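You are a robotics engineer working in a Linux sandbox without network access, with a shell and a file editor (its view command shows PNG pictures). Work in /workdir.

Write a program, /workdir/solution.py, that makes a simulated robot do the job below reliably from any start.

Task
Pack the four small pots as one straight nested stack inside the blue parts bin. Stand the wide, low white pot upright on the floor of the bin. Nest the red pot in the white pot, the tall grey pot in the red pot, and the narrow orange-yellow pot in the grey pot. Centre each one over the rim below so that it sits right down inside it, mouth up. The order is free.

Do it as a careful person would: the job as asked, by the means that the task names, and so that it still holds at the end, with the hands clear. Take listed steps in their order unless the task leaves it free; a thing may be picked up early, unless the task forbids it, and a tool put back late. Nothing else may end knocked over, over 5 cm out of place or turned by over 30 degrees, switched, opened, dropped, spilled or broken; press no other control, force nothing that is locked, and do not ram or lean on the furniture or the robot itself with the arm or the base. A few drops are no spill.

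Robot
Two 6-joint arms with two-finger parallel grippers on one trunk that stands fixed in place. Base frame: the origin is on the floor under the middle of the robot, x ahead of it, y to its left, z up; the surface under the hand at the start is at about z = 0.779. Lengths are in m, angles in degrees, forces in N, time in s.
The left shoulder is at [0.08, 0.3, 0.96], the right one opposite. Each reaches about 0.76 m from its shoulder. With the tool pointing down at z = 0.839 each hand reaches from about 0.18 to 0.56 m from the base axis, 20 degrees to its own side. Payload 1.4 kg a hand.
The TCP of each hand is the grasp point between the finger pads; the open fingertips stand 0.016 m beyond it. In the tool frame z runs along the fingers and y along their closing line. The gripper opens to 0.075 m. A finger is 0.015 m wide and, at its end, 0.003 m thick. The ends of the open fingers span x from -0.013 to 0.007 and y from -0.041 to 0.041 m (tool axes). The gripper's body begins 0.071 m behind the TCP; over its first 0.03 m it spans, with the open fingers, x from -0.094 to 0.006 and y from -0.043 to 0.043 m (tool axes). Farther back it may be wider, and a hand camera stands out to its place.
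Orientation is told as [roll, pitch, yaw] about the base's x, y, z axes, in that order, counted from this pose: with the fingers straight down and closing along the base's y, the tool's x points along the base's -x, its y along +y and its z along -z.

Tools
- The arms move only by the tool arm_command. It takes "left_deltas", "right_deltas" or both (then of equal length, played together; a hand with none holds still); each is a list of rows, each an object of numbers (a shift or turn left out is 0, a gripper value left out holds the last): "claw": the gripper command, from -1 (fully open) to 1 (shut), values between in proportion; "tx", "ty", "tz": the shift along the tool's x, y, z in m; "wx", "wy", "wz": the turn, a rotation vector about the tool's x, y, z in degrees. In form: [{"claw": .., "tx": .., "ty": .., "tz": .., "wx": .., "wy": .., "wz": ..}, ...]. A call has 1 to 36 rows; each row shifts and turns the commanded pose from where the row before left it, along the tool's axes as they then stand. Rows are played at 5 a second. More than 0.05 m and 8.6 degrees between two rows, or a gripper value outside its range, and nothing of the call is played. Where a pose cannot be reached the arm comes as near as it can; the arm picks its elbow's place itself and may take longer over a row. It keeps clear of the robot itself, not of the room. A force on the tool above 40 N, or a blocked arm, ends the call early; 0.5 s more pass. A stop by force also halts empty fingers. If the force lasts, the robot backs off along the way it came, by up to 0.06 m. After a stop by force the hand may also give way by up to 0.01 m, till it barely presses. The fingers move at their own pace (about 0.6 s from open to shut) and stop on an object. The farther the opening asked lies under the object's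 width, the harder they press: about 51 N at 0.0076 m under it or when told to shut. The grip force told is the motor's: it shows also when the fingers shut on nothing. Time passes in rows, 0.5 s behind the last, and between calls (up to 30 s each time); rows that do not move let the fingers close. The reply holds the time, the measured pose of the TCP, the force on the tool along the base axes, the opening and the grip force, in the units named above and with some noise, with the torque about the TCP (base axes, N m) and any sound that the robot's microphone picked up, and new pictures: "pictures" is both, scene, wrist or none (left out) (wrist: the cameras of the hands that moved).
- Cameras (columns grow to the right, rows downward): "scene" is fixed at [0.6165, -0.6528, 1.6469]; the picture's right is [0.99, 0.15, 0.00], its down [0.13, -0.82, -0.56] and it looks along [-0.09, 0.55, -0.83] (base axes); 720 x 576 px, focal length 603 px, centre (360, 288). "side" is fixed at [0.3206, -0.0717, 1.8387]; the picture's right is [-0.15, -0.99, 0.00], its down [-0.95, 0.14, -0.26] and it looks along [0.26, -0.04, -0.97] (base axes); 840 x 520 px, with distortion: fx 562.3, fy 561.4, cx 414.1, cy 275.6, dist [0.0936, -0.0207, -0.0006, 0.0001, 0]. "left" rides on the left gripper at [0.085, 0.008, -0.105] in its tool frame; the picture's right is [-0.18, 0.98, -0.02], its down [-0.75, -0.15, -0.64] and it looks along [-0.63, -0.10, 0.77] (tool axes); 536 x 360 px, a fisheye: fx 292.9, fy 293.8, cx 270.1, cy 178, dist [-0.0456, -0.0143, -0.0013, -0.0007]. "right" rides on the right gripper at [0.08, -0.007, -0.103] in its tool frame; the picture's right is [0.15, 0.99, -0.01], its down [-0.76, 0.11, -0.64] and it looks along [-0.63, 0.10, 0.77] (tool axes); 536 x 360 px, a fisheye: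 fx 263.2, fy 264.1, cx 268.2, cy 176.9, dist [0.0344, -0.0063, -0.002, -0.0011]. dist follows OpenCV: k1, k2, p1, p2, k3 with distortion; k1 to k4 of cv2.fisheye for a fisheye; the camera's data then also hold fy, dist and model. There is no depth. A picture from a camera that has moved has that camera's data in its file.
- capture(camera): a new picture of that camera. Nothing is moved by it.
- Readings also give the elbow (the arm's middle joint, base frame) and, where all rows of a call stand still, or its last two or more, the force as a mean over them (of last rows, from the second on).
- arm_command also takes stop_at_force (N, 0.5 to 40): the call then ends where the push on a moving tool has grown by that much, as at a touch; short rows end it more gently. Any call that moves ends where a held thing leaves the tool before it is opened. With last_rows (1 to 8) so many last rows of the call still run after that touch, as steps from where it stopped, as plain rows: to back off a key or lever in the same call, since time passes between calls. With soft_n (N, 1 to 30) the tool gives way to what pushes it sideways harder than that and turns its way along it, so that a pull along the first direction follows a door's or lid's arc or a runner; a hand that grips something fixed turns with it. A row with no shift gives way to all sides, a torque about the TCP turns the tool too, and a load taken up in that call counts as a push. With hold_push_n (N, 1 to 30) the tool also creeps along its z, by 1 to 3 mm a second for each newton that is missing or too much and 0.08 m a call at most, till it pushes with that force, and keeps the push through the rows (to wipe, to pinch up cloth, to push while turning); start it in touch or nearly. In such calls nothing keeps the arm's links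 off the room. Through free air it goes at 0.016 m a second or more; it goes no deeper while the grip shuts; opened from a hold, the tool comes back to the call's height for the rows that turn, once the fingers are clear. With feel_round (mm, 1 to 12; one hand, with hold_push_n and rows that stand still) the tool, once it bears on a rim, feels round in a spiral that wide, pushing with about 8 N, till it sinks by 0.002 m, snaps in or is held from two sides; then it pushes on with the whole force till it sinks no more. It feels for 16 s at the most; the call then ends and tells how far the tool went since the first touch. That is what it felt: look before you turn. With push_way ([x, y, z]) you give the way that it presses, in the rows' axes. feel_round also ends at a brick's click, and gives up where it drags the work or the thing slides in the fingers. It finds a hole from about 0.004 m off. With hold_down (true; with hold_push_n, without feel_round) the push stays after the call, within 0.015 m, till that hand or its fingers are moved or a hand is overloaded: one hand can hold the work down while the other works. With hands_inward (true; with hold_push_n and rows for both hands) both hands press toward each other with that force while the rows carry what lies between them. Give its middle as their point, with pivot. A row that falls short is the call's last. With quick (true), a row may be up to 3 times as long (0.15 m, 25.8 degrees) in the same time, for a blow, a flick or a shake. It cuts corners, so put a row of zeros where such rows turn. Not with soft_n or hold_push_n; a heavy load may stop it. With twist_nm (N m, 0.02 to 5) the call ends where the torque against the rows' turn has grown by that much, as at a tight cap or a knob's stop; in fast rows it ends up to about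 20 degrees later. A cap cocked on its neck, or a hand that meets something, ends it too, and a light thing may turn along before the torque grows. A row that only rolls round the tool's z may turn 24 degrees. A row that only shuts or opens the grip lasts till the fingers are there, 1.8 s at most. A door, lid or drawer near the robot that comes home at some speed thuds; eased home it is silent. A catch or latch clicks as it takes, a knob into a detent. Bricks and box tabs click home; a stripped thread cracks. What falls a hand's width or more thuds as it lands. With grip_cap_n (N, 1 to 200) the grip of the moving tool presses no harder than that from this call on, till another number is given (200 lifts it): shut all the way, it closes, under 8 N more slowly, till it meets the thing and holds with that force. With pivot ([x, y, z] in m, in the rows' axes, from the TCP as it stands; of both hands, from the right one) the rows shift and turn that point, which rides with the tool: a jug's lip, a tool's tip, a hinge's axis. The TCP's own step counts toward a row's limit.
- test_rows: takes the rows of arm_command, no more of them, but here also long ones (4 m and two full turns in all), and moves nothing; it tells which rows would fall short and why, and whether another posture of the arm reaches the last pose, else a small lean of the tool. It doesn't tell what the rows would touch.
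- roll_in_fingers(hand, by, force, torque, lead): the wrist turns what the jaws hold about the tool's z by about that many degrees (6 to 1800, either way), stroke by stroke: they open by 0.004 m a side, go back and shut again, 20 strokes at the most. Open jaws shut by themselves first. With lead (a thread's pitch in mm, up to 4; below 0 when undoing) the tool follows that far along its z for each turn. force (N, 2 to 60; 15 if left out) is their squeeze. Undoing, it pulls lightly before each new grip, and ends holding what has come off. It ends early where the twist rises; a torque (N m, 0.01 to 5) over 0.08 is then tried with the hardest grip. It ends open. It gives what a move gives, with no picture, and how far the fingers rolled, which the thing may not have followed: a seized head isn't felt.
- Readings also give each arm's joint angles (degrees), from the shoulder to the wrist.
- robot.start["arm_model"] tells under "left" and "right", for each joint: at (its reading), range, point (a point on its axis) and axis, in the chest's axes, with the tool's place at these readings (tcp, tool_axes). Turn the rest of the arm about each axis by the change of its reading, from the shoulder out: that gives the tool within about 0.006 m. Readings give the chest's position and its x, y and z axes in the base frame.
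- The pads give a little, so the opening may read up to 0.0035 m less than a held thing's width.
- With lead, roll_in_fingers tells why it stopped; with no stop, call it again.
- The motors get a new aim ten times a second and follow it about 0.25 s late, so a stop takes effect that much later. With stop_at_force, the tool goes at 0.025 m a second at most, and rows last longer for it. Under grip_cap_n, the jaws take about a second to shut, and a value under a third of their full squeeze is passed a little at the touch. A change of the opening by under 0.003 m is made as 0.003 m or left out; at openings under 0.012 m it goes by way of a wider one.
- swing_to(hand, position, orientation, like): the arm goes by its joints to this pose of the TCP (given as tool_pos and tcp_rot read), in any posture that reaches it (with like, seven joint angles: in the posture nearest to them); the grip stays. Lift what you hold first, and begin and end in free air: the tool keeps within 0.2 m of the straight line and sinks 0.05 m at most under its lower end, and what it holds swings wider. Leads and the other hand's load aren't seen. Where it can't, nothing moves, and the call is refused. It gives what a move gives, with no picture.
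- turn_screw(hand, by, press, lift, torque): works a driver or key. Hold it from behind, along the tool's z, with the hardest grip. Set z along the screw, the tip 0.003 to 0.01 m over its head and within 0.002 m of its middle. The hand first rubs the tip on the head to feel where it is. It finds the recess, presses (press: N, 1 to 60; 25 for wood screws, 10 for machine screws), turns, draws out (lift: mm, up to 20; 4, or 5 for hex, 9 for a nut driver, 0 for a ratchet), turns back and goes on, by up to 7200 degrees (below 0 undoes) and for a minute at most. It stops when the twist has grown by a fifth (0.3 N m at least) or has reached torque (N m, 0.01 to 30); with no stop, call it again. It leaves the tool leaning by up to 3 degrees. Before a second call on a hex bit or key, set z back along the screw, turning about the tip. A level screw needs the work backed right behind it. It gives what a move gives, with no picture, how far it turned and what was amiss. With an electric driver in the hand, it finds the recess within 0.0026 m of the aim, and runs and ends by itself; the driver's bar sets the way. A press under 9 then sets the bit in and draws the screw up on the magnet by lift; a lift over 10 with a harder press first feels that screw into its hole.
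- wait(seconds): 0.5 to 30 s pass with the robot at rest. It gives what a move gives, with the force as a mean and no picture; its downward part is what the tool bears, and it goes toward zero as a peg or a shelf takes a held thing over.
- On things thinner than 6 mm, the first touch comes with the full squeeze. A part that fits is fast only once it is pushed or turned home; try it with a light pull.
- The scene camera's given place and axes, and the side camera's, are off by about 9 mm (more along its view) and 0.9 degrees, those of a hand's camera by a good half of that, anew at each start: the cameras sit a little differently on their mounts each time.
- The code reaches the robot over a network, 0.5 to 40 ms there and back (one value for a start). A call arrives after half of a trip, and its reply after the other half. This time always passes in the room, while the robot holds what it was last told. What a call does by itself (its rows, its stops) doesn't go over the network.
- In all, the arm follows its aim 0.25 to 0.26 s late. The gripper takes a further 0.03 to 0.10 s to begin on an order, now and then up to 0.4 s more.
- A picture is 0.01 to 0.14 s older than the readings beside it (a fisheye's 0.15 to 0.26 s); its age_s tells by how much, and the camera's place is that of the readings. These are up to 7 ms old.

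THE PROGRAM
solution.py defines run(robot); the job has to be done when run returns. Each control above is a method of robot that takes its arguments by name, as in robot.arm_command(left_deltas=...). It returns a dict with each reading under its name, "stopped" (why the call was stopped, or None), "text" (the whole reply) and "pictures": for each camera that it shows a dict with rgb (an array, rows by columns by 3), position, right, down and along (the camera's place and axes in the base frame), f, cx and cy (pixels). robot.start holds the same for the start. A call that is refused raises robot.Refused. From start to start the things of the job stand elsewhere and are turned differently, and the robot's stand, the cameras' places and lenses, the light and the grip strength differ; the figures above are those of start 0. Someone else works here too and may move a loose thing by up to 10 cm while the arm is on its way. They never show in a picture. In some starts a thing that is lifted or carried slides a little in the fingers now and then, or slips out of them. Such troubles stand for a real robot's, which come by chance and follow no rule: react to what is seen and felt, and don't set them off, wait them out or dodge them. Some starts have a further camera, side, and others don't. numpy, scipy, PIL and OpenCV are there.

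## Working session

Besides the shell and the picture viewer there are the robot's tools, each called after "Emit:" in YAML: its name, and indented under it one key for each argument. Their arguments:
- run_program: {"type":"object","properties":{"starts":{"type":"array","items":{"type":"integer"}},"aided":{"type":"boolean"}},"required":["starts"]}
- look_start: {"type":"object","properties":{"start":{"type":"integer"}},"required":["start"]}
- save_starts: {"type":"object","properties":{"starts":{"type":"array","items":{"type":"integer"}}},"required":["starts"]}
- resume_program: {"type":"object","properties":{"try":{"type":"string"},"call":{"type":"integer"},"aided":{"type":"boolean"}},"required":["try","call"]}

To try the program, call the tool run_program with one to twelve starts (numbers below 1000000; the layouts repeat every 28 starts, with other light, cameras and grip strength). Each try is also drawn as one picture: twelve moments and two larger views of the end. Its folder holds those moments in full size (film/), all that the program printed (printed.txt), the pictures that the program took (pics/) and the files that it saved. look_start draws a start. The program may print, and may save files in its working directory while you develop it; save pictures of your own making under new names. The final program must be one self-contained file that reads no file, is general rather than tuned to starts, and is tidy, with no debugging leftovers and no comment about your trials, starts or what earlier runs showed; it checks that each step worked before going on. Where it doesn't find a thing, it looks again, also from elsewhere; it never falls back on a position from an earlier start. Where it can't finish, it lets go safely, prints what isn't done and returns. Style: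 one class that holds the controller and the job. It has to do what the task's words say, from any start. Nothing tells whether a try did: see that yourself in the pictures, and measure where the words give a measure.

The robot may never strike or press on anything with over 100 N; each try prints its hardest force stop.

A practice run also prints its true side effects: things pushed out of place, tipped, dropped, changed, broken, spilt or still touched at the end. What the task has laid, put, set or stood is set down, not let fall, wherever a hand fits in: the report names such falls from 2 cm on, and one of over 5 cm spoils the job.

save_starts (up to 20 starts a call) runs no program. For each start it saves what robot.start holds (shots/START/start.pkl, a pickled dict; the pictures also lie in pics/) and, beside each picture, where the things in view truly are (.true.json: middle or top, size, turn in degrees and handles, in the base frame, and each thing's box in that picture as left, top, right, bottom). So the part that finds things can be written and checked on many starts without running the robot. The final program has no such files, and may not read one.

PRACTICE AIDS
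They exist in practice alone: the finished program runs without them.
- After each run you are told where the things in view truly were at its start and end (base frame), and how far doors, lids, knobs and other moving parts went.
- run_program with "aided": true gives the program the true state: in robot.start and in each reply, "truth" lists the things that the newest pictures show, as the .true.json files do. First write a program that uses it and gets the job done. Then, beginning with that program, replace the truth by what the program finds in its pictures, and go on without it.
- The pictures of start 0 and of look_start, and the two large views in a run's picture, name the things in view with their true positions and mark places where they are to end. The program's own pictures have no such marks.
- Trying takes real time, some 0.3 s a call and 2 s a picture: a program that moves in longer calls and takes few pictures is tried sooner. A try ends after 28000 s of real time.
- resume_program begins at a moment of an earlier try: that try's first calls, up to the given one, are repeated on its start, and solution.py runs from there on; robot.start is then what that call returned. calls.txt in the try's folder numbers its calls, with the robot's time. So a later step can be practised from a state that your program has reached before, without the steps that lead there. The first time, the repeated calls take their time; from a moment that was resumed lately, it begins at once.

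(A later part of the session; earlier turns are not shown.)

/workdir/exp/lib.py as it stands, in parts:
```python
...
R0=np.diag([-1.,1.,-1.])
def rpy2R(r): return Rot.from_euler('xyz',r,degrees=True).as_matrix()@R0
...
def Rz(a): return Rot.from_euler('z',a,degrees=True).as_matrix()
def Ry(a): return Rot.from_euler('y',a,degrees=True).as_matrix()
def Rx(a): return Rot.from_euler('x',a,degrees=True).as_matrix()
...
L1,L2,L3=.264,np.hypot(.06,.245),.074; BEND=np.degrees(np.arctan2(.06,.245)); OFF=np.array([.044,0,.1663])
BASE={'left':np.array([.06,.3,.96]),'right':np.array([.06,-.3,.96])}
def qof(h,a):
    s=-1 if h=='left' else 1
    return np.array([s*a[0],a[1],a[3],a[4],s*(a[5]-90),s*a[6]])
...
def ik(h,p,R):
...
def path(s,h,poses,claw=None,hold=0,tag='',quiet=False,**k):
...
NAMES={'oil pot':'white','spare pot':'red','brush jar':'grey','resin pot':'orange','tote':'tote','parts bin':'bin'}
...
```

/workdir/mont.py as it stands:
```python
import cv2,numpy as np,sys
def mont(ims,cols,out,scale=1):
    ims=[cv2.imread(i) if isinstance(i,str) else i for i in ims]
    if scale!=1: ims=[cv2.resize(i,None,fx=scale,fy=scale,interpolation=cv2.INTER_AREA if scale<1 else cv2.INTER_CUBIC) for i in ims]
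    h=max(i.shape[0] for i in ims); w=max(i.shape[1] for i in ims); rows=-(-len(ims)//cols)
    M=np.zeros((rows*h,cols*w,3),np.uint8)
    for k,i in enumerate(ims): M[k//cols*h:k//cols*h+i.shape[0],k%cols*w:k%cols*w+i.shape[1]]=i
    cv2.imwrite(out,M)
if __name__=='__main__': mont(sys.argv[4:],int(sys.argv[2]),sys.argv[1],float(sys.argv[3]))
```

View /workdir/v/a.jpg

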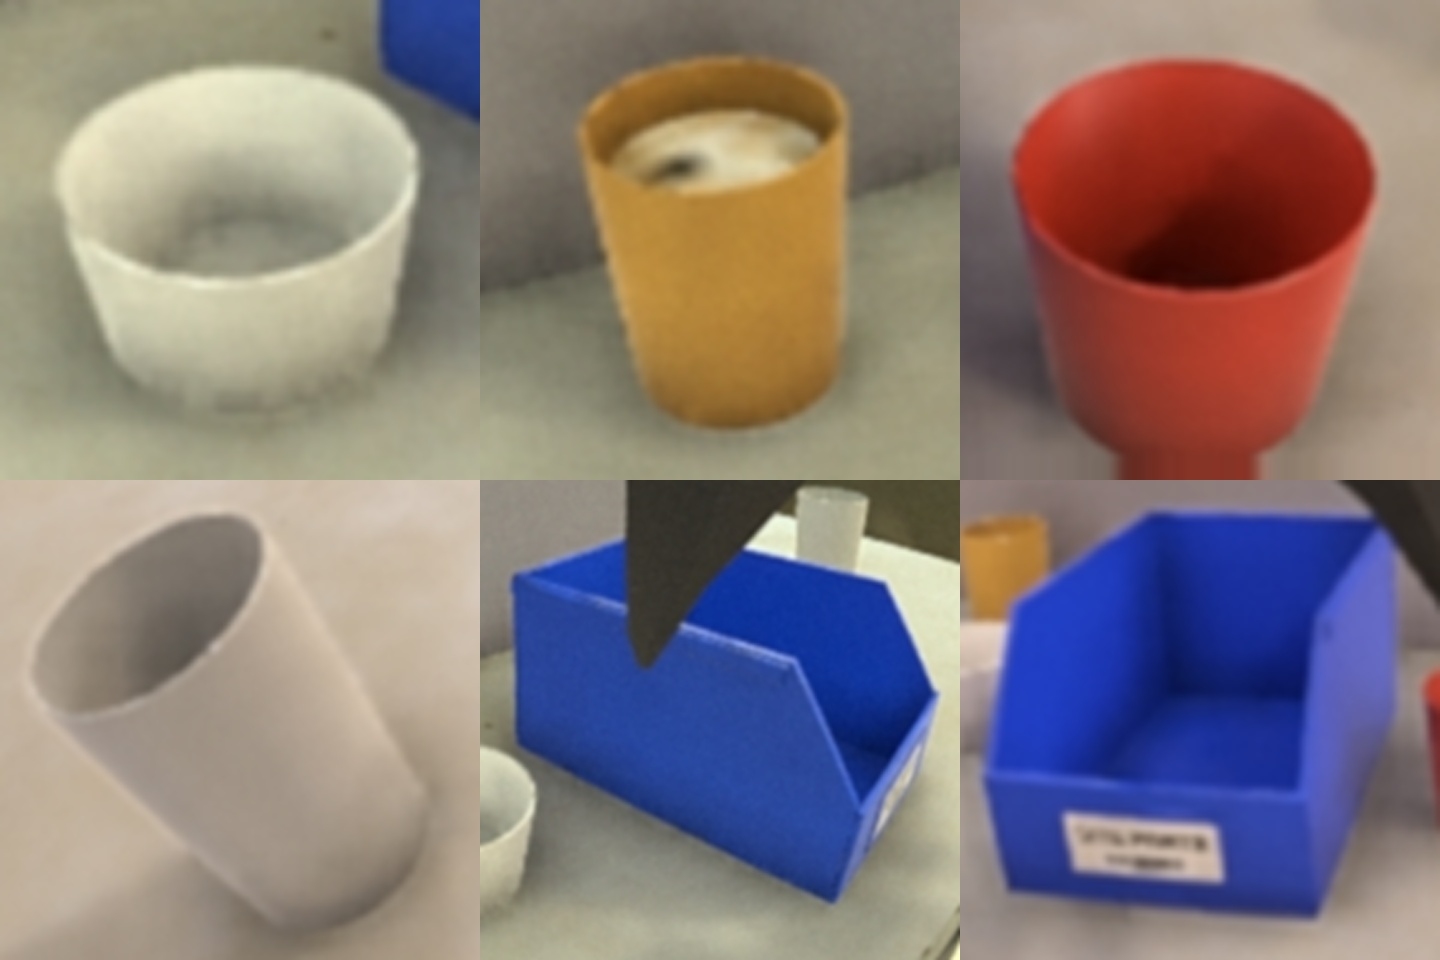

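```bash
cd /workdir; cat > exp/vis.py <<'E'
import cv2, numpy as np, pickle, json, glob
from scipy.spatial import ConvexHull
from scipy.optimize import least_squares
from lib import *
np.set_printoptions(precision=3,suppress=True,linewidth=200)
def rv(w): return cv2.Rodrigues(np.asarray(w,float))[0]
def unit(v): return v/np.maximum(np.linalg.norm(v,axis=-1,keepdims=True),1e-12)
class Cam:
    def __init__(s,p):
        s.p=np.array(p['position'],float); U,_,V=np.linalg.svd(np.c_[p['right'],p['down'],p['along']]); s.R=U@V
        s.f=np.array([p['f'],p.get('fy',p['f'])]); s.c=np.array([p['cx'],p['cy']])-.5; s.k=p.get('dist'); s.fish=p.get('model')=='fisheye'
        s.rgb=p['rgb']; s.im=cv2.GaussianBlur(s.rgb.astype(np.float32),(0,0),.7); s.log=np.log(s.im+25); s.h,s.w=s.rgb.shape[:2]
        r,g,b=s.im.transpose(2,0,1); t=r+g+b+30
        s.col={'bin':(b-np.maximum(r,g))/t,'red':(r-1.6*g)/t,'orange':np.minimum(np.minimum(r,1.3*g)-1.3*b,(2*g-r))/t}
    def pix(s,X):
        if s.fish:
            r=np.hypot(X[...,0],X[...,1])+1e-12; t=np.minimum(np.arctan2(r,X[...,2]),1.5); t2=t*t; k=s.k
            return X[...,:2]*(t*(1+t2*(k[0]+t2*(k[1]+t2*(k[2]+t2*k[3]))))/r)[...,None]*s.f+s.c
        u=X[...,:2]/np.maximum(X[...,2:],1e-3)
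        if s.k is not None:
            k1,k2,p1,p2,k3=s.k; x,y=u[...,0],u[...,1]; r2=np.minimum(x*x+y*y,2); g=1+r2*(k1+r2*(k2+r2*k3))
            u=np.stack([x*g+2*p1*x*y+p2*(r2+2*x*x),y*g+p1*(r2+2*y*y)+2*p2*x*y],-1)
        return u*s.f+s.c
    def proj(s,P): return s.pix((P-s.p)@s.R)
    def ray(s,uv):
        d=(np.asarray(uv,float)-s.c)/s.f; X=np.concatenate([d,np.ones_like(d[...,:1])],-1)
        if s.fish:
            r=np.linalg.norm(d,axis=-1); t=r.copy(); k=s.k
            for i in range(10): t2=t*t; t=r/(1+t2*(k[0]+t2*(k[1]+t2*(k[2]+t2*k[3]))))
            return np.concatenate([unit(d)*np.sin(t)[...,None],np.cos(t)[...,None]],-1)
        for i in range(10): X[...,:2]+=d-(s.pix(X)-s.c)/s.f
        return unit(X)
    def at(s,im,uv):
        sh=uv.shape[:-1]; u=uv.reshape(-1,sh[-1],2).astype(np.float32)
        return cv2.remap(im,u,None,cv2.INTER_LINEAR,borderMode=cv2.BORDER_REPLICATE).reshape(sh+im.shape[2:])
    def inside(s,uv,m=4): return (uv[...,0]>m)&(uv[...,0]<s.w-m)&(uv[...,1]>m)&(uv[...,1]<s.h-m)
POT={'white':[.043,.036,.05],'red':[.038,.031,.07],'grey':[.035,.029,.11],'orange':[.0315,.026,.08]}
BIN=[.071,.110,.116,.052,.045,.071,.110]
def binverts(d=None):
    w,l,h,f,c,wb,lb=BIN if d is None else d
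    return np.array([[s*a,y,z] for s in(-1,1) for a,y,z in((wb,lb,0),(w,l,h),(w,-lb+c,h),(wb,-lb,f),(wb,-lb,0))])
def pot_params(c,a,e,d,n=40):
    rt,rb,h=d; v=e-c; z=v@a; u=v-z*a; D=np.linalg.norm(u); u=u/D; w=np.cross(a,u)
    t0=np.arccos(np.clip((rb+(rt-rb)*z/h)/D,-1,1)); th=np.arange(n)*2*np.pi/n; f=np.ones(n); kind=np.zeros(n,int)
    kind[np.cos(th)>np.cos(t0)]=1
    if z<h+.004: th,f,kind=th[kind==1],f[kind==1],kind[kind==1]
    if t0>.4:
        m=int(n*h/(6.3*rt)); l=(np.arange(m)+.5)/m; k=int(n*t0/3.6); b=((np.arange(k)+.5)/k*2-1)*t0
        th=np.r_[th,[t0]*m,[-t0]*m,b]; f=np.r_[f,l,l,0*b]; kind=np.r_[kind,[2]*m,[3]*m,[4]*k].astype(int)
    rad=np.cos(th)[:,None]*u+np.sin(th)[:,None]*w; T=np.cross(a,rad); sl=unit(rad*(rt-rb)+a*h)
    T[kind==2]=sl[kind==2]; T[kind==3]=-sl[kind==3]
    return rad,f,kind,T
def pot_pts(c,a,d,rad,f): return c+rad*(d[1]+(d[0]-d[1])*f)[:,None]+np.outer(f*d[2],a)
def sil_weights(V,e,step=.01,margin=.08):
    z=unit(V.mean(0)-e); x=unit(np.cross(z,[.3,.5,.1])); X=(V-e)@np.c_[x,np.cross(z,x),z]; idx=ConvexHull(X[:,:2]/X[:,2:]).vertices[::-1]
    W=[];T=[]
    for i,j in zip(idx,np.roll(idx,-1)):
        m=max(1,int(np.linalg.norm(V[j]-V[i])/step))
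        for t in (np.arange(m)+.5)/m:
            w=np.zeros(len(V)); w[i]=1-t; w[j]=t; W.append(w); T.append(unit(V[j]-V[i]))
    return np.array(W),np.array(T)
def pot_hull(c,a,d,g=.002):
    u=unit(np.cross(a,[1,.1,.05])); th=np.arange(12)*np.pi/6; rad=np.outer(np.cos(th),u)+np.outer(np.sin(th),np.cross(a,u))
    return np.r_[c+rad*(d[1]+g),c+rad*(d[0]+g)+a*(d[2]+g)]
def hidden(P,e,V,g=0):
    E=ConvexHull(V).equations; a=e@E[:,:3].T+E[:,3]-g; b=(P-e)@E[:,:3].T
    t=-a/np.where(abs(b)<1e-12,1e-12,b); t0=np.where(b<0,t,0).max(1); t1=np.where(b>0,t,1).min(1)
    return (t0<t1)&(t0<1)&(t1>0)
def profile(cam,uv,n,reach,name=None,step=.5):
    o=np.arange(-reach-1,reach+1.01,step); t=np.c_[-n[:,1],n[:,0]]
    G=uv[:,None,None]+o[None,None,:,None]*n[:,None,None]+np.array([-1.5,0,1.5])[None,:,None,None]*t[:,None,None]
    I=cam.at(cam.im,G).mean(1); k=int(round(1/step)); D=I[:,2*k:]-I[:,:-2*k]
    return o[k:-k],np.linalg.norm(D,axis=-1)/(I.mean((1,2))[:,None]+30),I
def peaks(cam,uv,n,reach,floor=.02):
    o,g,I=profile(cam,uv,n,reach); pk=(g[:,1:-1]>=g[:,:-2])&(g[:,1:-1]>g[:,2:]); sc=pk*np.sqrt(g[:,1:-1])*np.exp(-.5*(o[1:-1]/(.6*reach))**2)
    i=sc.argmax(1)+1; r=np.arange(len(uv)); a,b,c=g[r,i-1],g[r,i],g[r,i+1]
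    off=o[i]+.25*(a-c)/np.minimum(a-2*b+c,-1e-9); ok=(sc.max(1)>0)&(b>floor)
    return np.where(ok,off,0),ok*b/np.sqrt(b*b+.08**2)
def normals(cam,P,T):
    uv=cam.proj(P); t=unit(cam.proj(P+T*1e-4)-uv); return uv,np.stack([-t[...,1],t[...,0]],-1)
def loadtruth(s):
    T={}
    for f in glob.glob(f'/workdir/shots/{s}/pics/*.true.json'):
        for o in json.load(open(f))['things']: T[NAMES[o['name']]]=o
    return T
Z=np.array([0,0,1.])
E
cat > exp/f1.py <<'E'
import sys; sys.path[:0]=['exp','.']
from vis import *
from mont import mont
def contours(cam,T):
    zt=T['bin']['foot_top_z'][0]; out=[]; H={}
    sc=T['bin']['size'][1]/.223; Rb=Rz(T['bin']['yaw']); cb=np.r_[T['bin']['centre'][:2],zt]
    V=binverts()*sc@Rb.T+cb; H['bin']=V; W,Tn=sil_weights(V,cam.p); out.append(dict(name='bin',P=W@V,T=Tn,W=W,kind=np.zeros(len(W),int)))
    for n,d in POT.items():
        c=np.r_[T[n]['centre'][:2],zt]; rad,f,kind,Tn=pot_params(c,Z,cam.p,d); out.append(dict(name=n,P=pot_pts(c,Z,d,rad,f),T=Tn,rad=rad,f=f,kind=kind)); H[n]=pot_hull(c,Z,d)
    for o in out:
        uv=cam.proj(o['P']); ok=cam.inside(uv)&(cam.at(cam.mask,uv[None])[0]==0)
        for n in H:
            if n!=o['name']: ok&=~hidden(o['P'],cam.p,H[n],.003)
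        for k in o:
            if k!='name': o[k]=o[k][ok]
    return out
def fitcam(cam,T):
    C=contours(cam,T); P=np.vstack([o['P'] for o in C]); Tn=np.vstack([o['T'] for o in C])
    if len(P)<25: return None
    gx=cv2.Sobel(cv2.GaussianBlur(cam.log,(0,0),1.5),-1,1,0)/8; gy=cv2.Sobel(cv2.GaussianBlur(cam.log,(0,0),1.5),-1,0,1)/8
    a,b,c=(gx*gx).sum(-1),(gx*gy).sum(-1),(gy*gy).sum(-1); F=np.dstack([a-c,2*b])/(a+c+.025**2)[...,None]
    best=(-1,); R0_=cam.R.copy(); g=np.arange(-36,37,1.5); S=np.stack(np.meshgrid(g,g),-1).reshape(-1,2)/cam.f[0]
    p0=cam.p.copy()
    for it in range(2):
      R1=cam.R.copy();p1=cam.p.copy()
      for roll in np.radians([-4,-2,0,2,4])/(1+it):
       for dz in(-.012,0,.012):
        X=(P-p1-R1[:,2]*dz)@R1; Q=Rot.from_rotvec(np.c_[S/(1+2*it),np.full(len(S),roll)]).as_matrix(); uv=cam.pix(X@Q); _,n=normals(cam,P,Tn)
        sc=(cam.at(F,uv)*np.c_[n[:,0]**2-n[:,1]**2,2*n[:,0]*n[:,1]]).sum(-1).mean(1); i=sc.argmax()
        if sc[i]>best[0]: best=(sc[i],R1@Q[i],p1+R1[:,2]*dz)
      cam.R,cam.p=best[1:]
    for reach in(8,6,5,4,3,2,2):
        C=contours(cam,T); P=np.vstack([o['P'] for o in C]); Tn=np.vstack([o['T'] for o in C])
        if len(P)<25: return None
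        uv,n=normals(cam,P,Tn); off,w=peaks(cam,uv,n,reach); tg=uv+off[:,None]*n
        f=lambda x:np.r_[w*((cam.pix((P-cam.p-x[:3])@cam.R@rv(x[3:]))-tg)*n).sum(1),x[:3]/.05,x[3:]/.2]
        r=least_squares(f,np.zeros(6),loss='cauchy',f_scale=reach/4,x_scale=.01); cam.p=cam.p+r.x[:3]; cam.R=cam.R@rv(r.x[3:])
    i=0
    for o in C: k=len(o['P']); o.update(tg=tg[i:i+k],n=n[i:i+k],w=w[i:i+k]); i+=k
    good=((abs(off)<1)&(w>0)).mean()
    return dict(C=C,good=good,info=r.jac.T@r.jac,uv=uv)
if __name__=='__main__':
  for s in map(int,sys.argv[1:]):
    L=pickle.load(open(f'runs/004_start{s}/log.pkl','rb')); T=loadtruth(s); res=[]; ims=[]
    for h in('left','right'):
        V=[r for t,r in L if h in r['pictures']]
        M=np.percentile([r['pictures'][h]['rgb'].max(2) for r in V],75,axis=0); mask=cv2.dilate((M<105).astype(np.uint8),np.ones((9,9),np.uint8))
        for r in V:
            cam=Cam(r['pictures'][h]); cam.mask=mask; p0,R0_=cam.p.copy(),cam.R.copy(); o=fitcam(cam,T)
            if o is None: continue
            im=cam.rgb[...,::-1].copy()
            for u in o['uv']: im[int(round(u[1])),int(round(u[0]))]=(0,255,0)
            ims.append(im[::-1,::-1]); 
            for k in('im','log','col','mask','rgb'): delattr(cam,k)
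            o.update(h=h,cam=cam,p0=p0,R0=R0_,q=qof(h,r[h+'_joint angles']),tp=np.array(r[h+'_tool_pos']),tR=rpy2R(r[h+'_tcp_rot']),cmd=r.get('cmd',{}).get(h)); res.append(o)
    print(s,np.array([o['good'] for o in res]).round(1)); pickle.dump(res,open(f'exp/fit{s}.pkl','wb')); mont(ims[1::6][:6],3,'v/a.jpg')
E
time python3 exp/f1.py 11
```

```text
11 [0.8 0.8 0.7 0.7 0.8 0.8 0.9 0.9 0.7 0.8 0.7 0.7 0.8 0.7 0.8 0.9 0.8 0.8 0.8 0.8 0.8 0.8 0.6 0.8 0.7 0.8 0.7 0.8 0.7 0.8 0.7 0.9 0.7 0.8 0.8 0.8 0.8 0.8]
real	0m46.553s
user	0m46.823s
sys	0m1.114s
```

View /workdir/v/a.jpg

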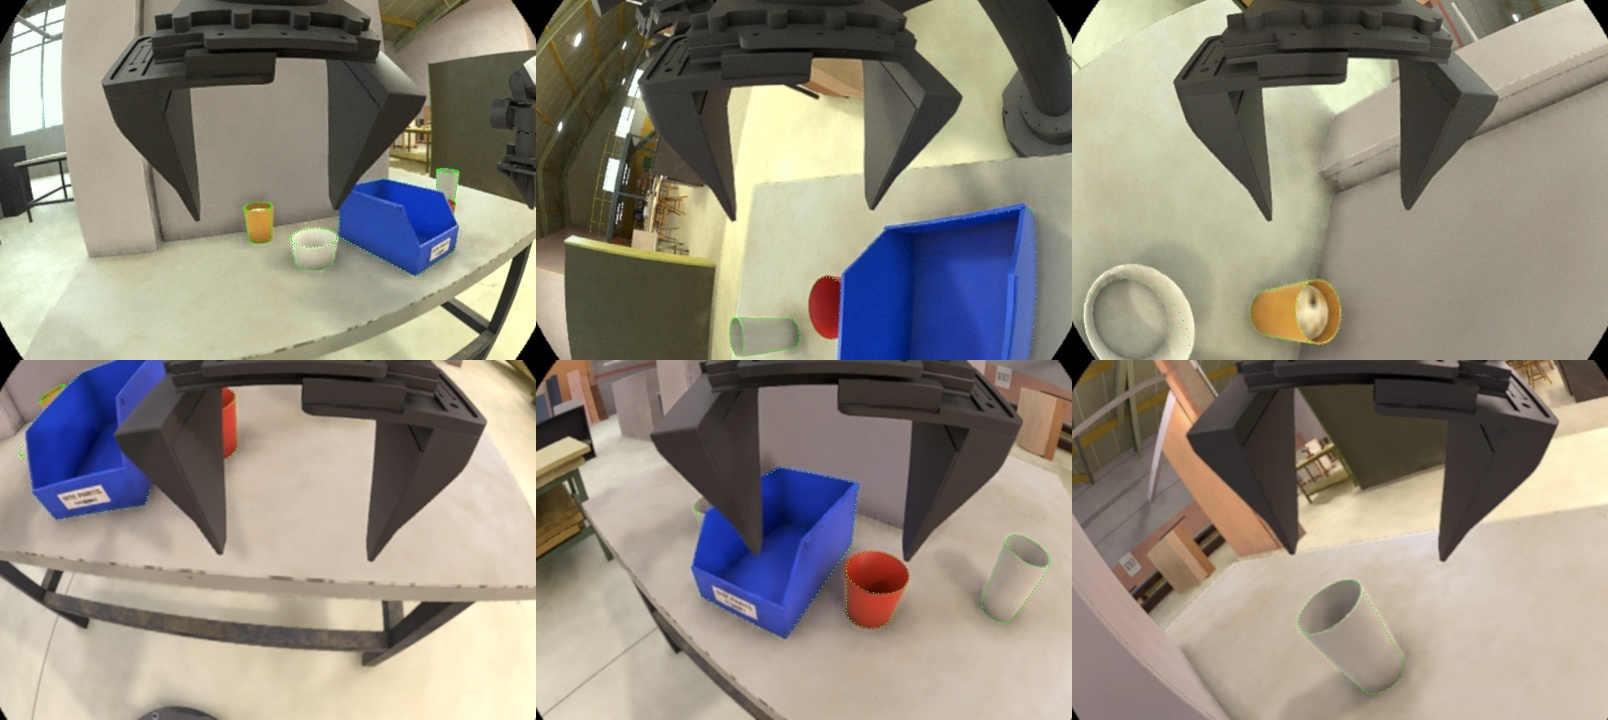

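```bash
cd /workdir; export OMP_NUM_THREADS=1; (python3 exp/f1.py 0 8 & python3 exp/f1.py 14; wait) >/dev/null; cat > exp/f2.py <<'E'
import sys; sys.path[:0]=['exp','.']
from vis import *
S=[0,8,11,14]; NS=12+7; NO=12
x0=np.r_[np.ravel(list(POT.values())),BIN]
def res(o,T,x):
    sh=x0+x[6:6+NS]; ob=x[6+NS:]; zt=T['bin']['foot_top_z'][0]; r=[]; cam=o['cam']
    for c in o['C']:
        if not len(c['P']): continue
        if c['name']=='bin': P=c['W']@(binverts(sh[12:])*(T['bin']['size'][1]/.223+ob[11]*3)@Rz(T['bin']['yaw']+ob[10]*1000).T+np.r_[T['bin']['centre'][:2]+ob[8:10],zt])
        else: i=list(POT).index(c['name']); P=pot_pts(np.r_[T[c['name']]['centre'][:2]+ob[2*i:2*i+2],zt],Z,sh[3*i:3*i+3],c['rad'],c['f'])
        r.append(c['w']*((cam.pix((P-cam.p-x[:3])@cam.R@rv(x[3:6]))-c['tg'])*c['n']).sum(1))
    return np.concatenate(r)
N=NS+NO*len(S); H=np.diag(np.r_[np.full(NS,1/.01**2),np.full(N-NS,1/.0003**2)]); g=np.zeros(N)
for k,s in enumerate(S):
    T=loadtruth(s); idx=np.r_[np.arange(NS),NS+NO*k+np.arange(NO)]
    for o in pickle.load(open(f'exp/fit{s}.pkl','rb')):
        if o['good']<.6: continue
        n=6+NS+NO; r=res(o,T,np.zeros(n)); J=np.stack([(res(o,T,e*1e-5)-r)/1e-5 for e in np.eye(n)],1); w=1/np.sqrt(1+(r/1.)**2); J*=w[:,None]; r*=w
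        A=J.T@J; b=J.T@r; K=A[6:,:6]@np.linalg.inv(A[:6,:6]+np.eye(6)*100)
        H[np.ix_(idx,idx)]+=A[6:,6:]-K@A[:6,6:]; g[idx]+=b[6:]-K@b[:6]
d=-np.linalg.solve(H,g); np.set_printoptions(precision=4)
print((x0+d[:NS])[:12].reshape(4,3),(x0+d[:NS])[12:]); print((d[NS:]*1000).reshape(-1,NO).round(1))
E
python3 exp/f2.py
```

```text
[[0.0434 0.0368 0.0504]
 [0.0384 0.0324 0.0702]
 [0.0351 0.03   0.1103]
 [0.0317 0.027  0.0799]] [0.0716 0.11   0.1155 0.0528 0.0464 0.0714 0.1106]
[[-0.1  0.   0.1 -0.2 -0.   0.2  0.  -0.2 -0.   0.2 -0.1  0.1]
 [-0.3 -0.2 -0.1  0.   0.2 -0.1  0.2  0.2 -0.  -0.   0.2 -0.1]
 [-0.1 -0.  -0.1  0.   0.1  0.2  0.3  0.1 -0.2 -0.2  0.2 -0.4]
 [-0.2 -0.1 -0.1 -0.1  0.1  0.5  0.1  0.1  0.2 -0.3  0.   0.4]]
```

```bash
cd /workdir; export OMP_NUM_THREADS=1; sed -i "s/^POT=.*/POT={'white':[.0433,.0368,.0503],'red':[.0383,.0324,.0702],'grey':[.0351,.030,.1103],'orange':[.0317,.027,.08]}/; s/^BIN=.*/BIN=[.0716,.110,.1155,.053,.0465,.0714,.1106]/" exp/vis.py; (python3 exp/f1.py 0 8 & python3 exp/f1.py 14 11; wait) >/dev/null; python3 exp/f2.py | head -4; cat > exp/f3.py <<'E'
import sys; sys.path[:0]=['exp','.']
from vis import *
np.set_printoptions(precision=1)
def joints(h,q):
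    A=Rz(q[0]); n=A[:,1]; p1=BASE[h]; p2=p1+A@[.02,0,0]; p3=p2+A@Ry(q[1])@[0,0,L1]; p4=p3+A@Ry(q[1]+q[2]-BEND)@[0,0,L2]
    B=A@Ry(q[1]+q[2]+q[3]); R=B@Rx(q[4])@Rz(q[5]); p5=p4+B@[0,0,L3]
    return np.array([p1,p2,p3,p4,p5,p5]),np.array([Z,n,n,n,B[:,0],R[:,2]]),R
def torque(h,q):
    P,A,R=joints(h,q); M=[(1,1.47,(P[1]+P[2])/2),(2,.98,(P[2]+P[3])/2),(3,.47,P[3]*.2+P[4]*.8),(4,.4,P[4]+R[:,2]*.02),(5,.5,P[4]+R[:,2]*.07)]
    return np.array([sum(m*np.cross(c-P[j],[0,0,-9.81])@A[j] for k,m,c in M if k>=j) for j in range(6)])
if __name__=='__main__':
 for s in(0,8,11,14):
  D=pickle.load(open(f'exp/fit{s}.pkl','rb'))
  for h in BASE:
    rows=[]
    for o in D:
        if o['h']!=h or o['good']<.65: continue
        cam=o['cam']; Tm=np.eye(6); Tm[3:,3:]=cam.R; C=Tm@np.linalg.inv(o['info'])@Tm.T*.5**2
        if np.sqrt(np.diag(C)[:3].max())>.002: continue
        e=np.r_[cam.p-o['p0'],Rot.from_matrix(cam.R@o['R0'].T).as_rotvec()]
        P,A,R=joints(h,o['q']); J=np.c_[np.cross(A,o['p0']-P),A].T; M=np.kron(np.eye(2),R); t=torque(h,o['q'])
        rows.append((e,np.c_[J,(J*t)[:,1:5],M],C,o))
    sg=np.r_[[.03]*6,.005,.005,.02,.02,[.004]*3,[.006]*3]
    W=[np.linalg.inv(np.linalg.cholesky(C+np.diag([.0005**2]*3+[.002**2]*3))) for e,J,C,o in rows]
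    x=least_squares(lambda x:np.concatenate([w@(e-J@x) for w,(e,J,C,o) in zip(W,rows)]+[x/sg]),0*sg,loss='soft_l1',f_scale=2,x_scale=sg).x
    r=np.array([e-J@x for e,J,C,o in rows]); U=np.r_[[1000]*3,[57.3]*3]; E=np.array([e for e,J,C,o in rows])
    print(s,h,len(rows),'raw',np.sqrt((E**2).mean(0))*U,'res',np.median(abs(r),0)*1.48*U,'off',x[:6]*57.3,'comp',(x[6:10]*57.3).round(2).tolist(),'cam',x[10:]*U)
    if s==11 and h=='right':
        for (e,J,C,o),rr in zip(rows,r): print('   ',o['q'].round(),np.r_[e[:3]+np.cross(e[3:],o['tp']-o['p0']),e[3:]]*U,rr*U)
E
python3 exp/f3.py
```

```text
[[0.0436 0.0376 0.0506]
 [0.0386 0.033  0.0702]
 [0.0352 0.0306 0.1104]
 [0.0318 0.0275 0.0798]] [0.0721 0.1103 0.1151 0.0531 0.0474 0.0718 0.1109]
0 left 15 raw [7.3 7.2 4.  0.5 1.3 0.7] res [2.5 2.7 2.  0.3 0.3 0.4] off [-0.2 -1.2  1.3 -1.9  0.2  0.7] comp [0.08, -0.01, 0.45, 2.75] cam [ 2.5  3.4 -8.9 -0.4 -0.2 -0. ]
0 right 20 raw [5.8 8.8 5.6 2.3 1.8 0.7] res [2.4 3.7 2.9 0.3 0.6 0.4] off [ 0.3  0.6 -1.3  1.4  1.3 -1.4] comp [0.0, 0.03, 1.04, 3.79] cam [-2.8 -6.   4.   0.3  0.3  0. ]
8 left 21 raw [4.4 9.2 4.1 1.4 0.9 1.9] res [2.1 2.2 2.6 0.5 0.5 0.5] off [-0.5 -0.3 -0.7  0.2 -1.9 -1.1] comp [0.04, 0.09, 0.63, 1.25] cam [-4.2 -5.   6.5 -0.6 -0.   0. ]
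8 right 22 raw [4.6 5.4 5.9 2.4 2.4 2.2] res [1.7 1.8 1.4 0.4 0.2 0.4] off [ 0.7 -0.2 -0.5 -1.1  1.9 -3.1] comp [0.01, 0.24, -0.11, 0.3] cam [-1.3  0.3 -8.3  0.  -0.2 -0.1]
11 left 18 raw [ 7.8 14.1  8.   3.2  1.6  2.5] res [1.7 2.6 3.3 0.5 0.5 0.2] off [ 0.7 -0.  -3.2  1.7  0.3  3.7] comp [0.02, 0.56, 0.83, 1.75] cam [ 5.6  2.4  2.5 -0.1 -0.   0.1]
11 right 18 raw [5.5 4.9 3.5 4.  1.  3.4] res [1.3 2.5 2.9 0.3 0.4 0.2] off [ 0.3  0.3 -0.4  0.5  0.7 -4.7] comp [-0.01, -0.06, 1.09, -1.24] cam [-4.7  4.5  3.9  0.3 -0.6 -0.2]
    [ 0. 27. 93. 60.  0. -0.] [ 8.4  3.3 -0.2 -0.8  0.4  5.2] [3.  2.5 2.9 0.2 0.8 0. ]
    [ -0. -40. 130.  50.  -0.  -0.] [ 3.3  2.5  0.3 -3.6  0.2  3.1] [-0.1  3.4 -2.   0.2 -0.3 -0.3]
    [41. 20. 87. 32. -0.  0.] [ 4.1 -1.6  1.2 -3.9 -2.1  3. ] [ 1.8 -4.4  1.6 -0.5  0.2 -0.2]
    [38. 46. 42. 58.  2. 88.] [ 0.4  0.1  0.9 -4.5 -1.3  3.2] [-1.9  5.8  3.8 -0.7  0.1 -0.4]
    [38. 28. 67. 60.  4. 95.] [ 3.3 -4.4 -5.2 -3.3 -1.4  4.4] [-0.6 -0.1 -3.3  0.  -0.5  0.2]
    [ 43.  30.  95.  -5.  18. 101.] [ 0.3 -0.6  6.9 -6.1  1.1  0.4] [-1.2  6.1 14.7 -0.6  1.9 -1. ]
    [ 13.  21.  78.  62.  -7. -17.] [ 4.4  5.  -1.9 -2.3 -1.2  4.6] [ 0.7  1.1 -1.9 -0.1 -0.   0.1]
    [17. 27. 79. 39. 13. 18.] [ 3.7 -0.1  3.6 -3.9  0.4  3.4] [-0.4  0.4  2.6  0.2  0.1 -0.1]
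    [14. 16. 86. 61. -2. -7.] [ 5.6  4.2 -2.2 -2.1 -0.8  4.7] [ 0.8  1.4 -2.1  0.   0.   0. ]
    [ 17. -16. 127.  14.   9.   6.] [ 2.9  0.8  1.  -4.7 -0.3  2. ] [-0.7  0.9 -1.4  0.1 -0.3 -0.2]
    [-0. 35. 74. 16. 10.  7.] [ 4.6 -1.3 -0.6 -3.7  0.8  3.6] [ 1.  -4.7 -2.9  1.  -0.7  1.4]
    [ -4.  35.  63.  35. -10.  -9.] [ 1.4  4.   0.4 -4.  -0.4  2.9] [-1.9  1.1 -1.1  0.  -0.3 -0. ]
    [ -5.  25.  85.  20. -10.  -7.] [ 2.8  2.4 -0.7 -4.1 -0.1  2.4] [-0.9  0.3 -2.   0.1 -0.2 -0.2]
    [29. 30. 66. 50.  7. 10.] [ 5.  -0.3  1.4 -3.7 -0.8  3.7] [ 1.8 -2.   1.1 -0.   0.2  0. ]
    [30. 20. 90. 22.  7.  7.] [ 4.8 -2.2  1.6 -4.4 -1.   2.8] [ 1.7 -4.1  0.9 -0.   0.2  0. ]
    [ 38.   7. 130. -24.  13. -76.] [ 0.7  6.2 -4.8 -5.2 -1.6  1.6] [ 0.3  0.3 -0.5 -0.3 -0.5 -0.3]
    [ 30.   4. 110.  16.   4.   3.] [ 3.2  1.2  1.  -4.6 -1.7  2.8] [ 0.2 -1.2 -0.6 -0.2 -0.3  0.2]
    [  0. -40. 130.  50.   0.   0.] [ 3.2  3.9  1.  -3.7  0.2  3.2] [-0.1  4.5 -1.2  0.2 -0.2 -0.1]
14 left 23 raw [ 5.7 10.2  5.2  1.7  3.3  1.1] res [3.9 2.8 4.1 0.4 0.5 0.3] off [ 1.3  1.5 -0.8  3.2  0.5 -0.6] comp [-0.03, -0.23, 1.21, -1.51] cam [ 0.8  1.3 -0.1  0.7 -0.1 -0. ]
14 right 21 raw [6.3 7.7 6.1 1.2 1.3 1. ] res [2.8 2.7 1.4 0.3 0.3 0.5] off [-0.5 -1.1  2.8 -1.3 -1.2  0.7] comp [0.07, -0.38, 1.09, 0.01] cam [-9.9 -5.9 -1.3  0.1 -0.7  0.1]
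```

```bash
cd /workdir; export OMP_NUM_THREADS=1; sed -i "s/^POT=.*/POT={'white':[.0436,.0385,.0505],'red':[.0386,.034,.0702],'grey':[.0353,.0312,.1103],'orange':[.0319,.028,.08]}/; s/^BIN=.*/BIN=[.0725,.1105,.1151,.053,.048,.072,.111]/" exp/vis.py; (python3 exp/f1.py 0 8 & python3 exp/f1.py 14 11; wait) >/dev/null; python3 exp/f2.py | head -4; cat > exp/f4.py <<'E'
import sys; sys.path[:0]=['exp','.']
from f3 import *
for mode in ('none','dir','lag'):
 out=[]
 for s in(0,8,11,14):
  D=pickle.load(open(f'exp/fit{s}.pkl','rb'))
  for h in BASE:
    rows=[]; prev=None
    for o in D:
        if o['h']!=h: continue
        pq,prev=prev,o['q']
        if o['good']<.65 or pq is None: continue
        cam=o['cam']; Tm=np.eye(6); Tm[3:,3:]=cam.R; C=Tm@np.linalg.inv(o['info'])@Tm.T*.5**2
        if np.sqrt(np.diag(C)[:3].max())>.002: continue
        e=np.r_[cam.p-o['p0'],Rot.from_matrix(cam.R@o['R0'].T).as_rotvec()]
        P,A,R=joints(h,o['q']); J=np.c_[np.cross(A,o['p0']-P),A].T; M=np.kron(np.eye(2),R); t=torque(h,o['q'])
        u={'none':np.zeros(6),'dir':np.tanh(o['q']-pq),'lag':ik(h,*o['cmd'])-o['q']}[mode]
        rows.append((e,np.c_[J,(J*t)[:,1:5],M,J*u,(J*np.tanh(t/.05))[:,4]],C,o))
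    sg=np.r_[[.03]*6,.005,.005,.02,.02,[.004]*3,[.006]*3,[.02]*7]
    W=[np.linalg.inv(np.linalg.cholesky(C+np.diag([.0005**2]*3+[.002**2]*3))) for e,J,C,o in rows]
    x=least_squares(lambda x:np.concatenate([w@(e-J@x) for w,(e,J,C,o) in zip(W,rows)]+[x/sg]),0*sg,loss='soft_l1',f_scale=2,x_scale=sg).x
    r=np.array([e-J@x for e,J,C,o in rows]); U=np.r_[[1000]*3,[57.3]*3]
    print(mode,s,h,len(rows),'res',np.median(abs(r),0)*1.48*U,'comp',(x[6:10]*57.3).round(2).tolist(),'b',(x[16:]*57.3).round(2).tolist())
E
python3 exp/f4.py
```

```text
[[0.0438 0.0387 0.0504]
 [0.0388 0.0335 0.0702]
 [0.0353 0.0312 0.1105]
 [0.032  0.028  0.0797]] [0.0729 0.1108 0.1148 0.0531 0.0486 0.0722 0.111 ]
none 0 left 14 res [2.2 1.1 1.7 0.2 0.1 0.3] comp [0.07, 0.02, 0.45, 0.29] b [0.0, 0.0, 0.0, 0.0, 0.0, 0.0, 0.24]
none 0 right 19 res [2.5 3.2 1.5 0.3 0.4 0.4] comp [0.01, 0.19, 0.62, -0.14] b [0.0, 0.0, 0.0, 0.0, 0.0, 0.0, 0.32]
none 8 left 20 res [1.7 2.4 2.5 0.5 0.4 0.5] comp [0.04, 0.03, 0.43, -0.75] b [0.0, 0.0, 0.0, 0.0, 0.0, 0.0, 0.25]
none 8 right 22 res [1.1 2.  1.4 0.3 0.2 0.3] comp [0.03, 0.22, -0.06, -0.5] b [0.0, 0.0, 0.0, 0.0, 0.0, 0.0, 0.13]
none 11 left 17 res [2.2 1.3 2.4 0.4 0.4 0.2] comp [0.01, 0.29, 2.13, -0.83] b [0.0, 0.0, 0.0, 0.0, 0.0, 0.0, 0.17]
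none 11 right 17 res [1.3 1.9 1.7 0.3 0.3 0.3] comp [-0.01, -0.11, 0.88, 0.19] b [0.0, 0.0, 0.0, 0.0, 0.0, 0.0, -0.14]
none 14 left 22 res [2.6 3.8 2.5 0.4 0.4 0.2] comp [-0.01, -0.38, 1.54, 1.58] b [0.0, 0.0, 0.0, 0.0, 0.0, 0.0, -0.27]
none 14 right 20 res [1.6 2.1 0.9 0.4 0.2 0.3] comp [0.05, -0.4, 0.74, -0.1] b [0.0, 0.0, 0.0, 0.0, 0.0, 0.0, -0.03]
dir 0 left 14 res [1.8 1.3 1.7 0.1 0.2 0.3] comp [0.08, -0.06, 0.34, 0.17] b [-0.09, -0.15, -0.13, -0.05, -0.0, -0.16, 0.25]
dir 0 right 19 res [1.9 3.9 1.4 0.3 0.4 0.4] comp [0.0, 0.18, 0.41, 0.24] b [-0.09, -0.02, -0.03, -0.09, -0.23, -0.02, 0.09]
dir 8 left 20 res [1.3 2.4 2.5 0.5 0.4 0.4] comp [0.02, -0.02, 0.51, -0.3] b [-0.15, 0.08, -0.02, -0.05, -0.17, -0.11, 0.2]
dir 8 right 22 res [1.5 1.5 1.4 0.2 0.2 0.1] comp [0.03, 0.2, -0.07, -0.24] b [-0.17, -0.02, -0.03, -0.03, 0.0, -0.06, 0.18]
dir 11 left 17 res [2.7 1.  2.2 0.3 0.3 0.2] comp [0.03, 0.49, 1.25, -0.45] b [-0.15, -0.02, 0.09, 0.02, -0.16, -0.05, 0.14]
dir 11 right 17 res [1.7 1.7 1.3 0.3 0.3 0.2] comp [-0.01, -0.05, 0.83, 0.5] b [-0.16, -0.09, -0.06, -0.04, 0.05, -0.13, 0.07]
dir 14 left 22 res [2.3 3.8 2.7 0.3 0.4 0.2] comp [-0.02, -0.39, 1.36, 1.49] b [-0.08, -0.04, -0.14, -0.06, -0.16, -0.01, -0.3]
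dir 14 right 20 res [1.9 2.3 1.2 0.4 0.2 0.3] comp [0.07, -0.23, 0.61, -0.07] b [-0.08, -0.21, -0.14, 0.02, 0.01, -0.02, 0.04]
lag 0 left 14 res [1.5 1.2 1.6 0.1 0.3 0.3] comp [0.07, -0.09, 0.43, 0.14] b [-0.33, -0.21, -0.24, -0.11, -0.11, -0.44, 0.22]
lag 0 right 19 res [2.3 3.6 1.9 0.3 0.3 0.4] comp [0.0, 0.12, 0.66, 0.03] b [-0.58, -0.03, 0.03, -0.0, -0.47, -0.23, 0.18]
lag 8 left 20 res [1.7 2.3 2.2 0.6 0.4 0.3] comp [0.04, 0.02, 0.43, -0.48] b [-0.16, 0.1, 0.06, -0.11, -0.15, -0.17, 0.15]
lag 8 right 22 res [1.5 1.9 1.4 0.3 0.2 0.2] comp [0.03, 0.25, 0.07, -0.44] b [-0.4, -0.04, -0.08, 0.0, -0.35, -0.23, 0.12]
lag 11 left 17 res [2.3 1.2 1.6 0.4 0.3 0.3] comp [0.04, 0.36, 1.38, -0.91] b [-0.36, 0.06, 0.31, 0.27, -0.55, -0.14, 0.05]
lag 11 right 17 res [0.9 1.3 1.4 0.2 0.3 0.2] comp [-0.01, -0.04, 0.8, 0.29] b [-0.59, -0.15, -0.13, -0.13, -0.26, -0.38, -0.06]
lag 14 left 22 res [2.9 3.1 2.5 0.3 0.4 0.3] comp [0.01, -0.41, 0.63, 1.07] b [0.01, 0.07, 0.16, -0.25, -0.61, 0.09, -0.5]
lag 14 right 20 res [1.4 2.2 1.2 0.4 0.2 0.3] comp [0.06, -0.33, 0.69, -0.13] b [-0.32, -0.15, -0.04, -0.07, -0.23, -0.08, -0.09]
```

```bash
cd /workdir; export OMP_NUM_THREADS=1; cat > exp/g1.py <<'E'
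import sys,os; sys.path[:0]=['exp','.']
from vis import *
from mont import mont
np.set_printoptions(precision=4)
def toolcam(r,h):
    c=Cam(r['pictures'][h]); R=rpy2R(r[h+'_tcp_rot']); c.p=R.T@(c.p-r[h+'_tool_pos']); c.R=R.T@c.R; c.wd=r[h+'_width']; return c
L=pickle.load(open('runs/003_start0/log.pkl','rb')); c=toolcam(L[3][1],'left')
A=np.array([(284,370),(269,222),(262,198),(256,199),(232,245),(175,318),(156,357),(200,402)])/1.3
B=np.array([(470,340),(444,190),(443,168),(450,168),(480,205),(565,272),(589,330),(565,385)])/1.3
M=np.array([1,-1,1.]); V=[]
for a,b in zip(A,B):
    V.append(least_squares(lambda p:np.r_[c.proj(p*M)-a,c.proj(p)-b],[0,.04,-.02]).x)
V=np.array(V)-[0,.0375,0]; print(V)
cams=[toolcam(pickle.load(open(f'shots/{s}/start.pkl','rb')),h) for s in os.listdir('shots') for h in BASE]
for c in cams: del c.col,c.log
N=[8,3,3,5,8,3,4]
W=np.array([np.eye(8)[i]*(1-t)+np.eye(8)[i+1]*t for i in range(7) for t in (np.arange(N[i])+.5)/N[i]]); D=np.array([np.eye(8)[i+1]-np.eye(8)[i] for i in range(7) for t in range(N[i])])
def pts(V,w): P=W@V+[0,w/2,0]; return np.r_[P,P*M],np.r_[unit(D@V),-unit(D@V)*M]
for c in cams:
    c.p0,c.R0=c.p.copy(),c.R.copy(); P,T=pts(V,.075); uv,n=normals(c,P,T); g=np.log(c.im.mean(2)+20)
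    G=np.stack(np.meshgrid(*[np.arange(-.021,.0211,.0015)]*3),-1).reshape(-1,1,3); u=c.proj(P-G)
    sc=np.clip(c.at(g,u-3*n)-c.at(g,u+3*n),-.6,.6).mean(1); c.x=np.r_[G[sc.argmax(),0],0,0,0]; c.sc=sc.max()
print(min(c.sc for c in cams))
sg=np.r_[[.004]*3,[.006]*3]
for reach in(6,5,4,3,3,2,2,2):
    H=np.eye(24)/.02**2; g=np.zeros(24); keep=[]
    for c in cams:
        c.p=c.p0+c.x[:3]; c.R=c.R0@rv(c.x[3:]); uv,n=normals(c,*pts(V,.075)); off,w=peaks(c,uv,n,reach,.15); tg=uv+off[:,None]*n
        f=lambda x:np.r_[w*((c.pix((pts(V+x[6:].reshape(8,3),.075)[0]-c.p0-x[:3])@c.R0@rv(x[3:6]))-tg)*n).sum(1)/.5,x[:6]/sg]
        x=np.r_[c.x,np.zeros(24)]; r=f(x); J=np.stack([(f(x+e*1e-6)-r)/1e-6 for e in np.eye(30)],1); k=1/np.sqrt(1+r*r/2); k[-6:]=1; J*=k[:,None]; c.rms=np.median(abs(off)); r*=k
        A=J.T@J; b=J.T@r; Ai=np.linalg.inv(A[:6,:6]); H+=A[6:,6:]-A[6:,:6]@Ai@A[:6,6:]; g+=b[6:]-A[6:,:6]@Ai@b[:6]; keep.append((Ai,A[:6,6:],b[:6]))
    d=-np.linalg.solve(H,g); V=V+d.reshape(8,3)
    for c,(Ai,Bm,b) in zip(cams,keep): c.x-=Ai@(b+Bm@d)
    print(reach,np.mean([c.rms for c in cams]),max(c.rms for c in cams))
print(V); X_=np.array([c.x for c in cams]); print(X_.mean(0),X_.std(0),abs(X_).max(0)); print('post sd',np.sqrt(np.diag(Ai)))
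ims=[]
for c in cams[:6]:
    im=cv2.resize(c.rgb[...,::-1],None,fx=2,fy=2)
    for u in c.proj(pts(V,.075)[0]): cv2.circle(im,(int(2*u[0]+1),int(2*u[1]+1)),1,(0,255,0),-1)
    ims.append(im[130:,130:950])
mont(ims[:4],2,'v/a.jpg',.8)
E
python3 exp/g1.py
```

```text
[[-0.0115 -0.0093 -0.0485]
 [ 0.0202 -0.011  -0.0166]
 [ 0.0269 -0.0106 -0.0142]
 [ 0.0263 -0.0084 -0.0136]
 [ 0.0266 -0.0051 -0.0333]
 [ 0.0147  0.0149 -0.0486]
 [ 0.0237  0.0088 -0.07  ]
 [ 0.      0.01   -0.0705]]
0.22550943
6 1.2412199022063064 2.2040572091937065
5 0.4393302446551388 0.9065662026405334
4 0.2640167859602062 0.7674226984381676
3 0.1809927652904983 0.7670990452170372
3 0.14549743180053637 0.5516292350366712
2 0.1164855842533357 0.37456781417131424
2 0.10584719539346064 0.3215203657746315
2 0.09747104045441922 0.2554250657558441
[[-0.009  -0.0124 -0.0721]
 [ 0.0275 -0.0144 -0.0305]
 [ 0.0352 -0.014  -0.0287]
 [ 0.0359 -0.0126 -0.0298]
 [ 0.0359 -0.0096 -0.0462]
 [ 0.0364 -0.     -0.0704]
 [ 0.0358  0.0004 -0.0801]
 [-0.0042  0.0065 -0.0777]]
[ 0.      0.0002  0.     -0.0001  0.0013  0.0008] [0.0031 0.0042 0.0033 0.0039 0.0041 0.005 ] [0.0086 0.0091 0.0084 0.0105 0.012  0.0157]
post sd [0.0001 0.0003 0.0002 0.0023 0.0031 0.0017]
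```

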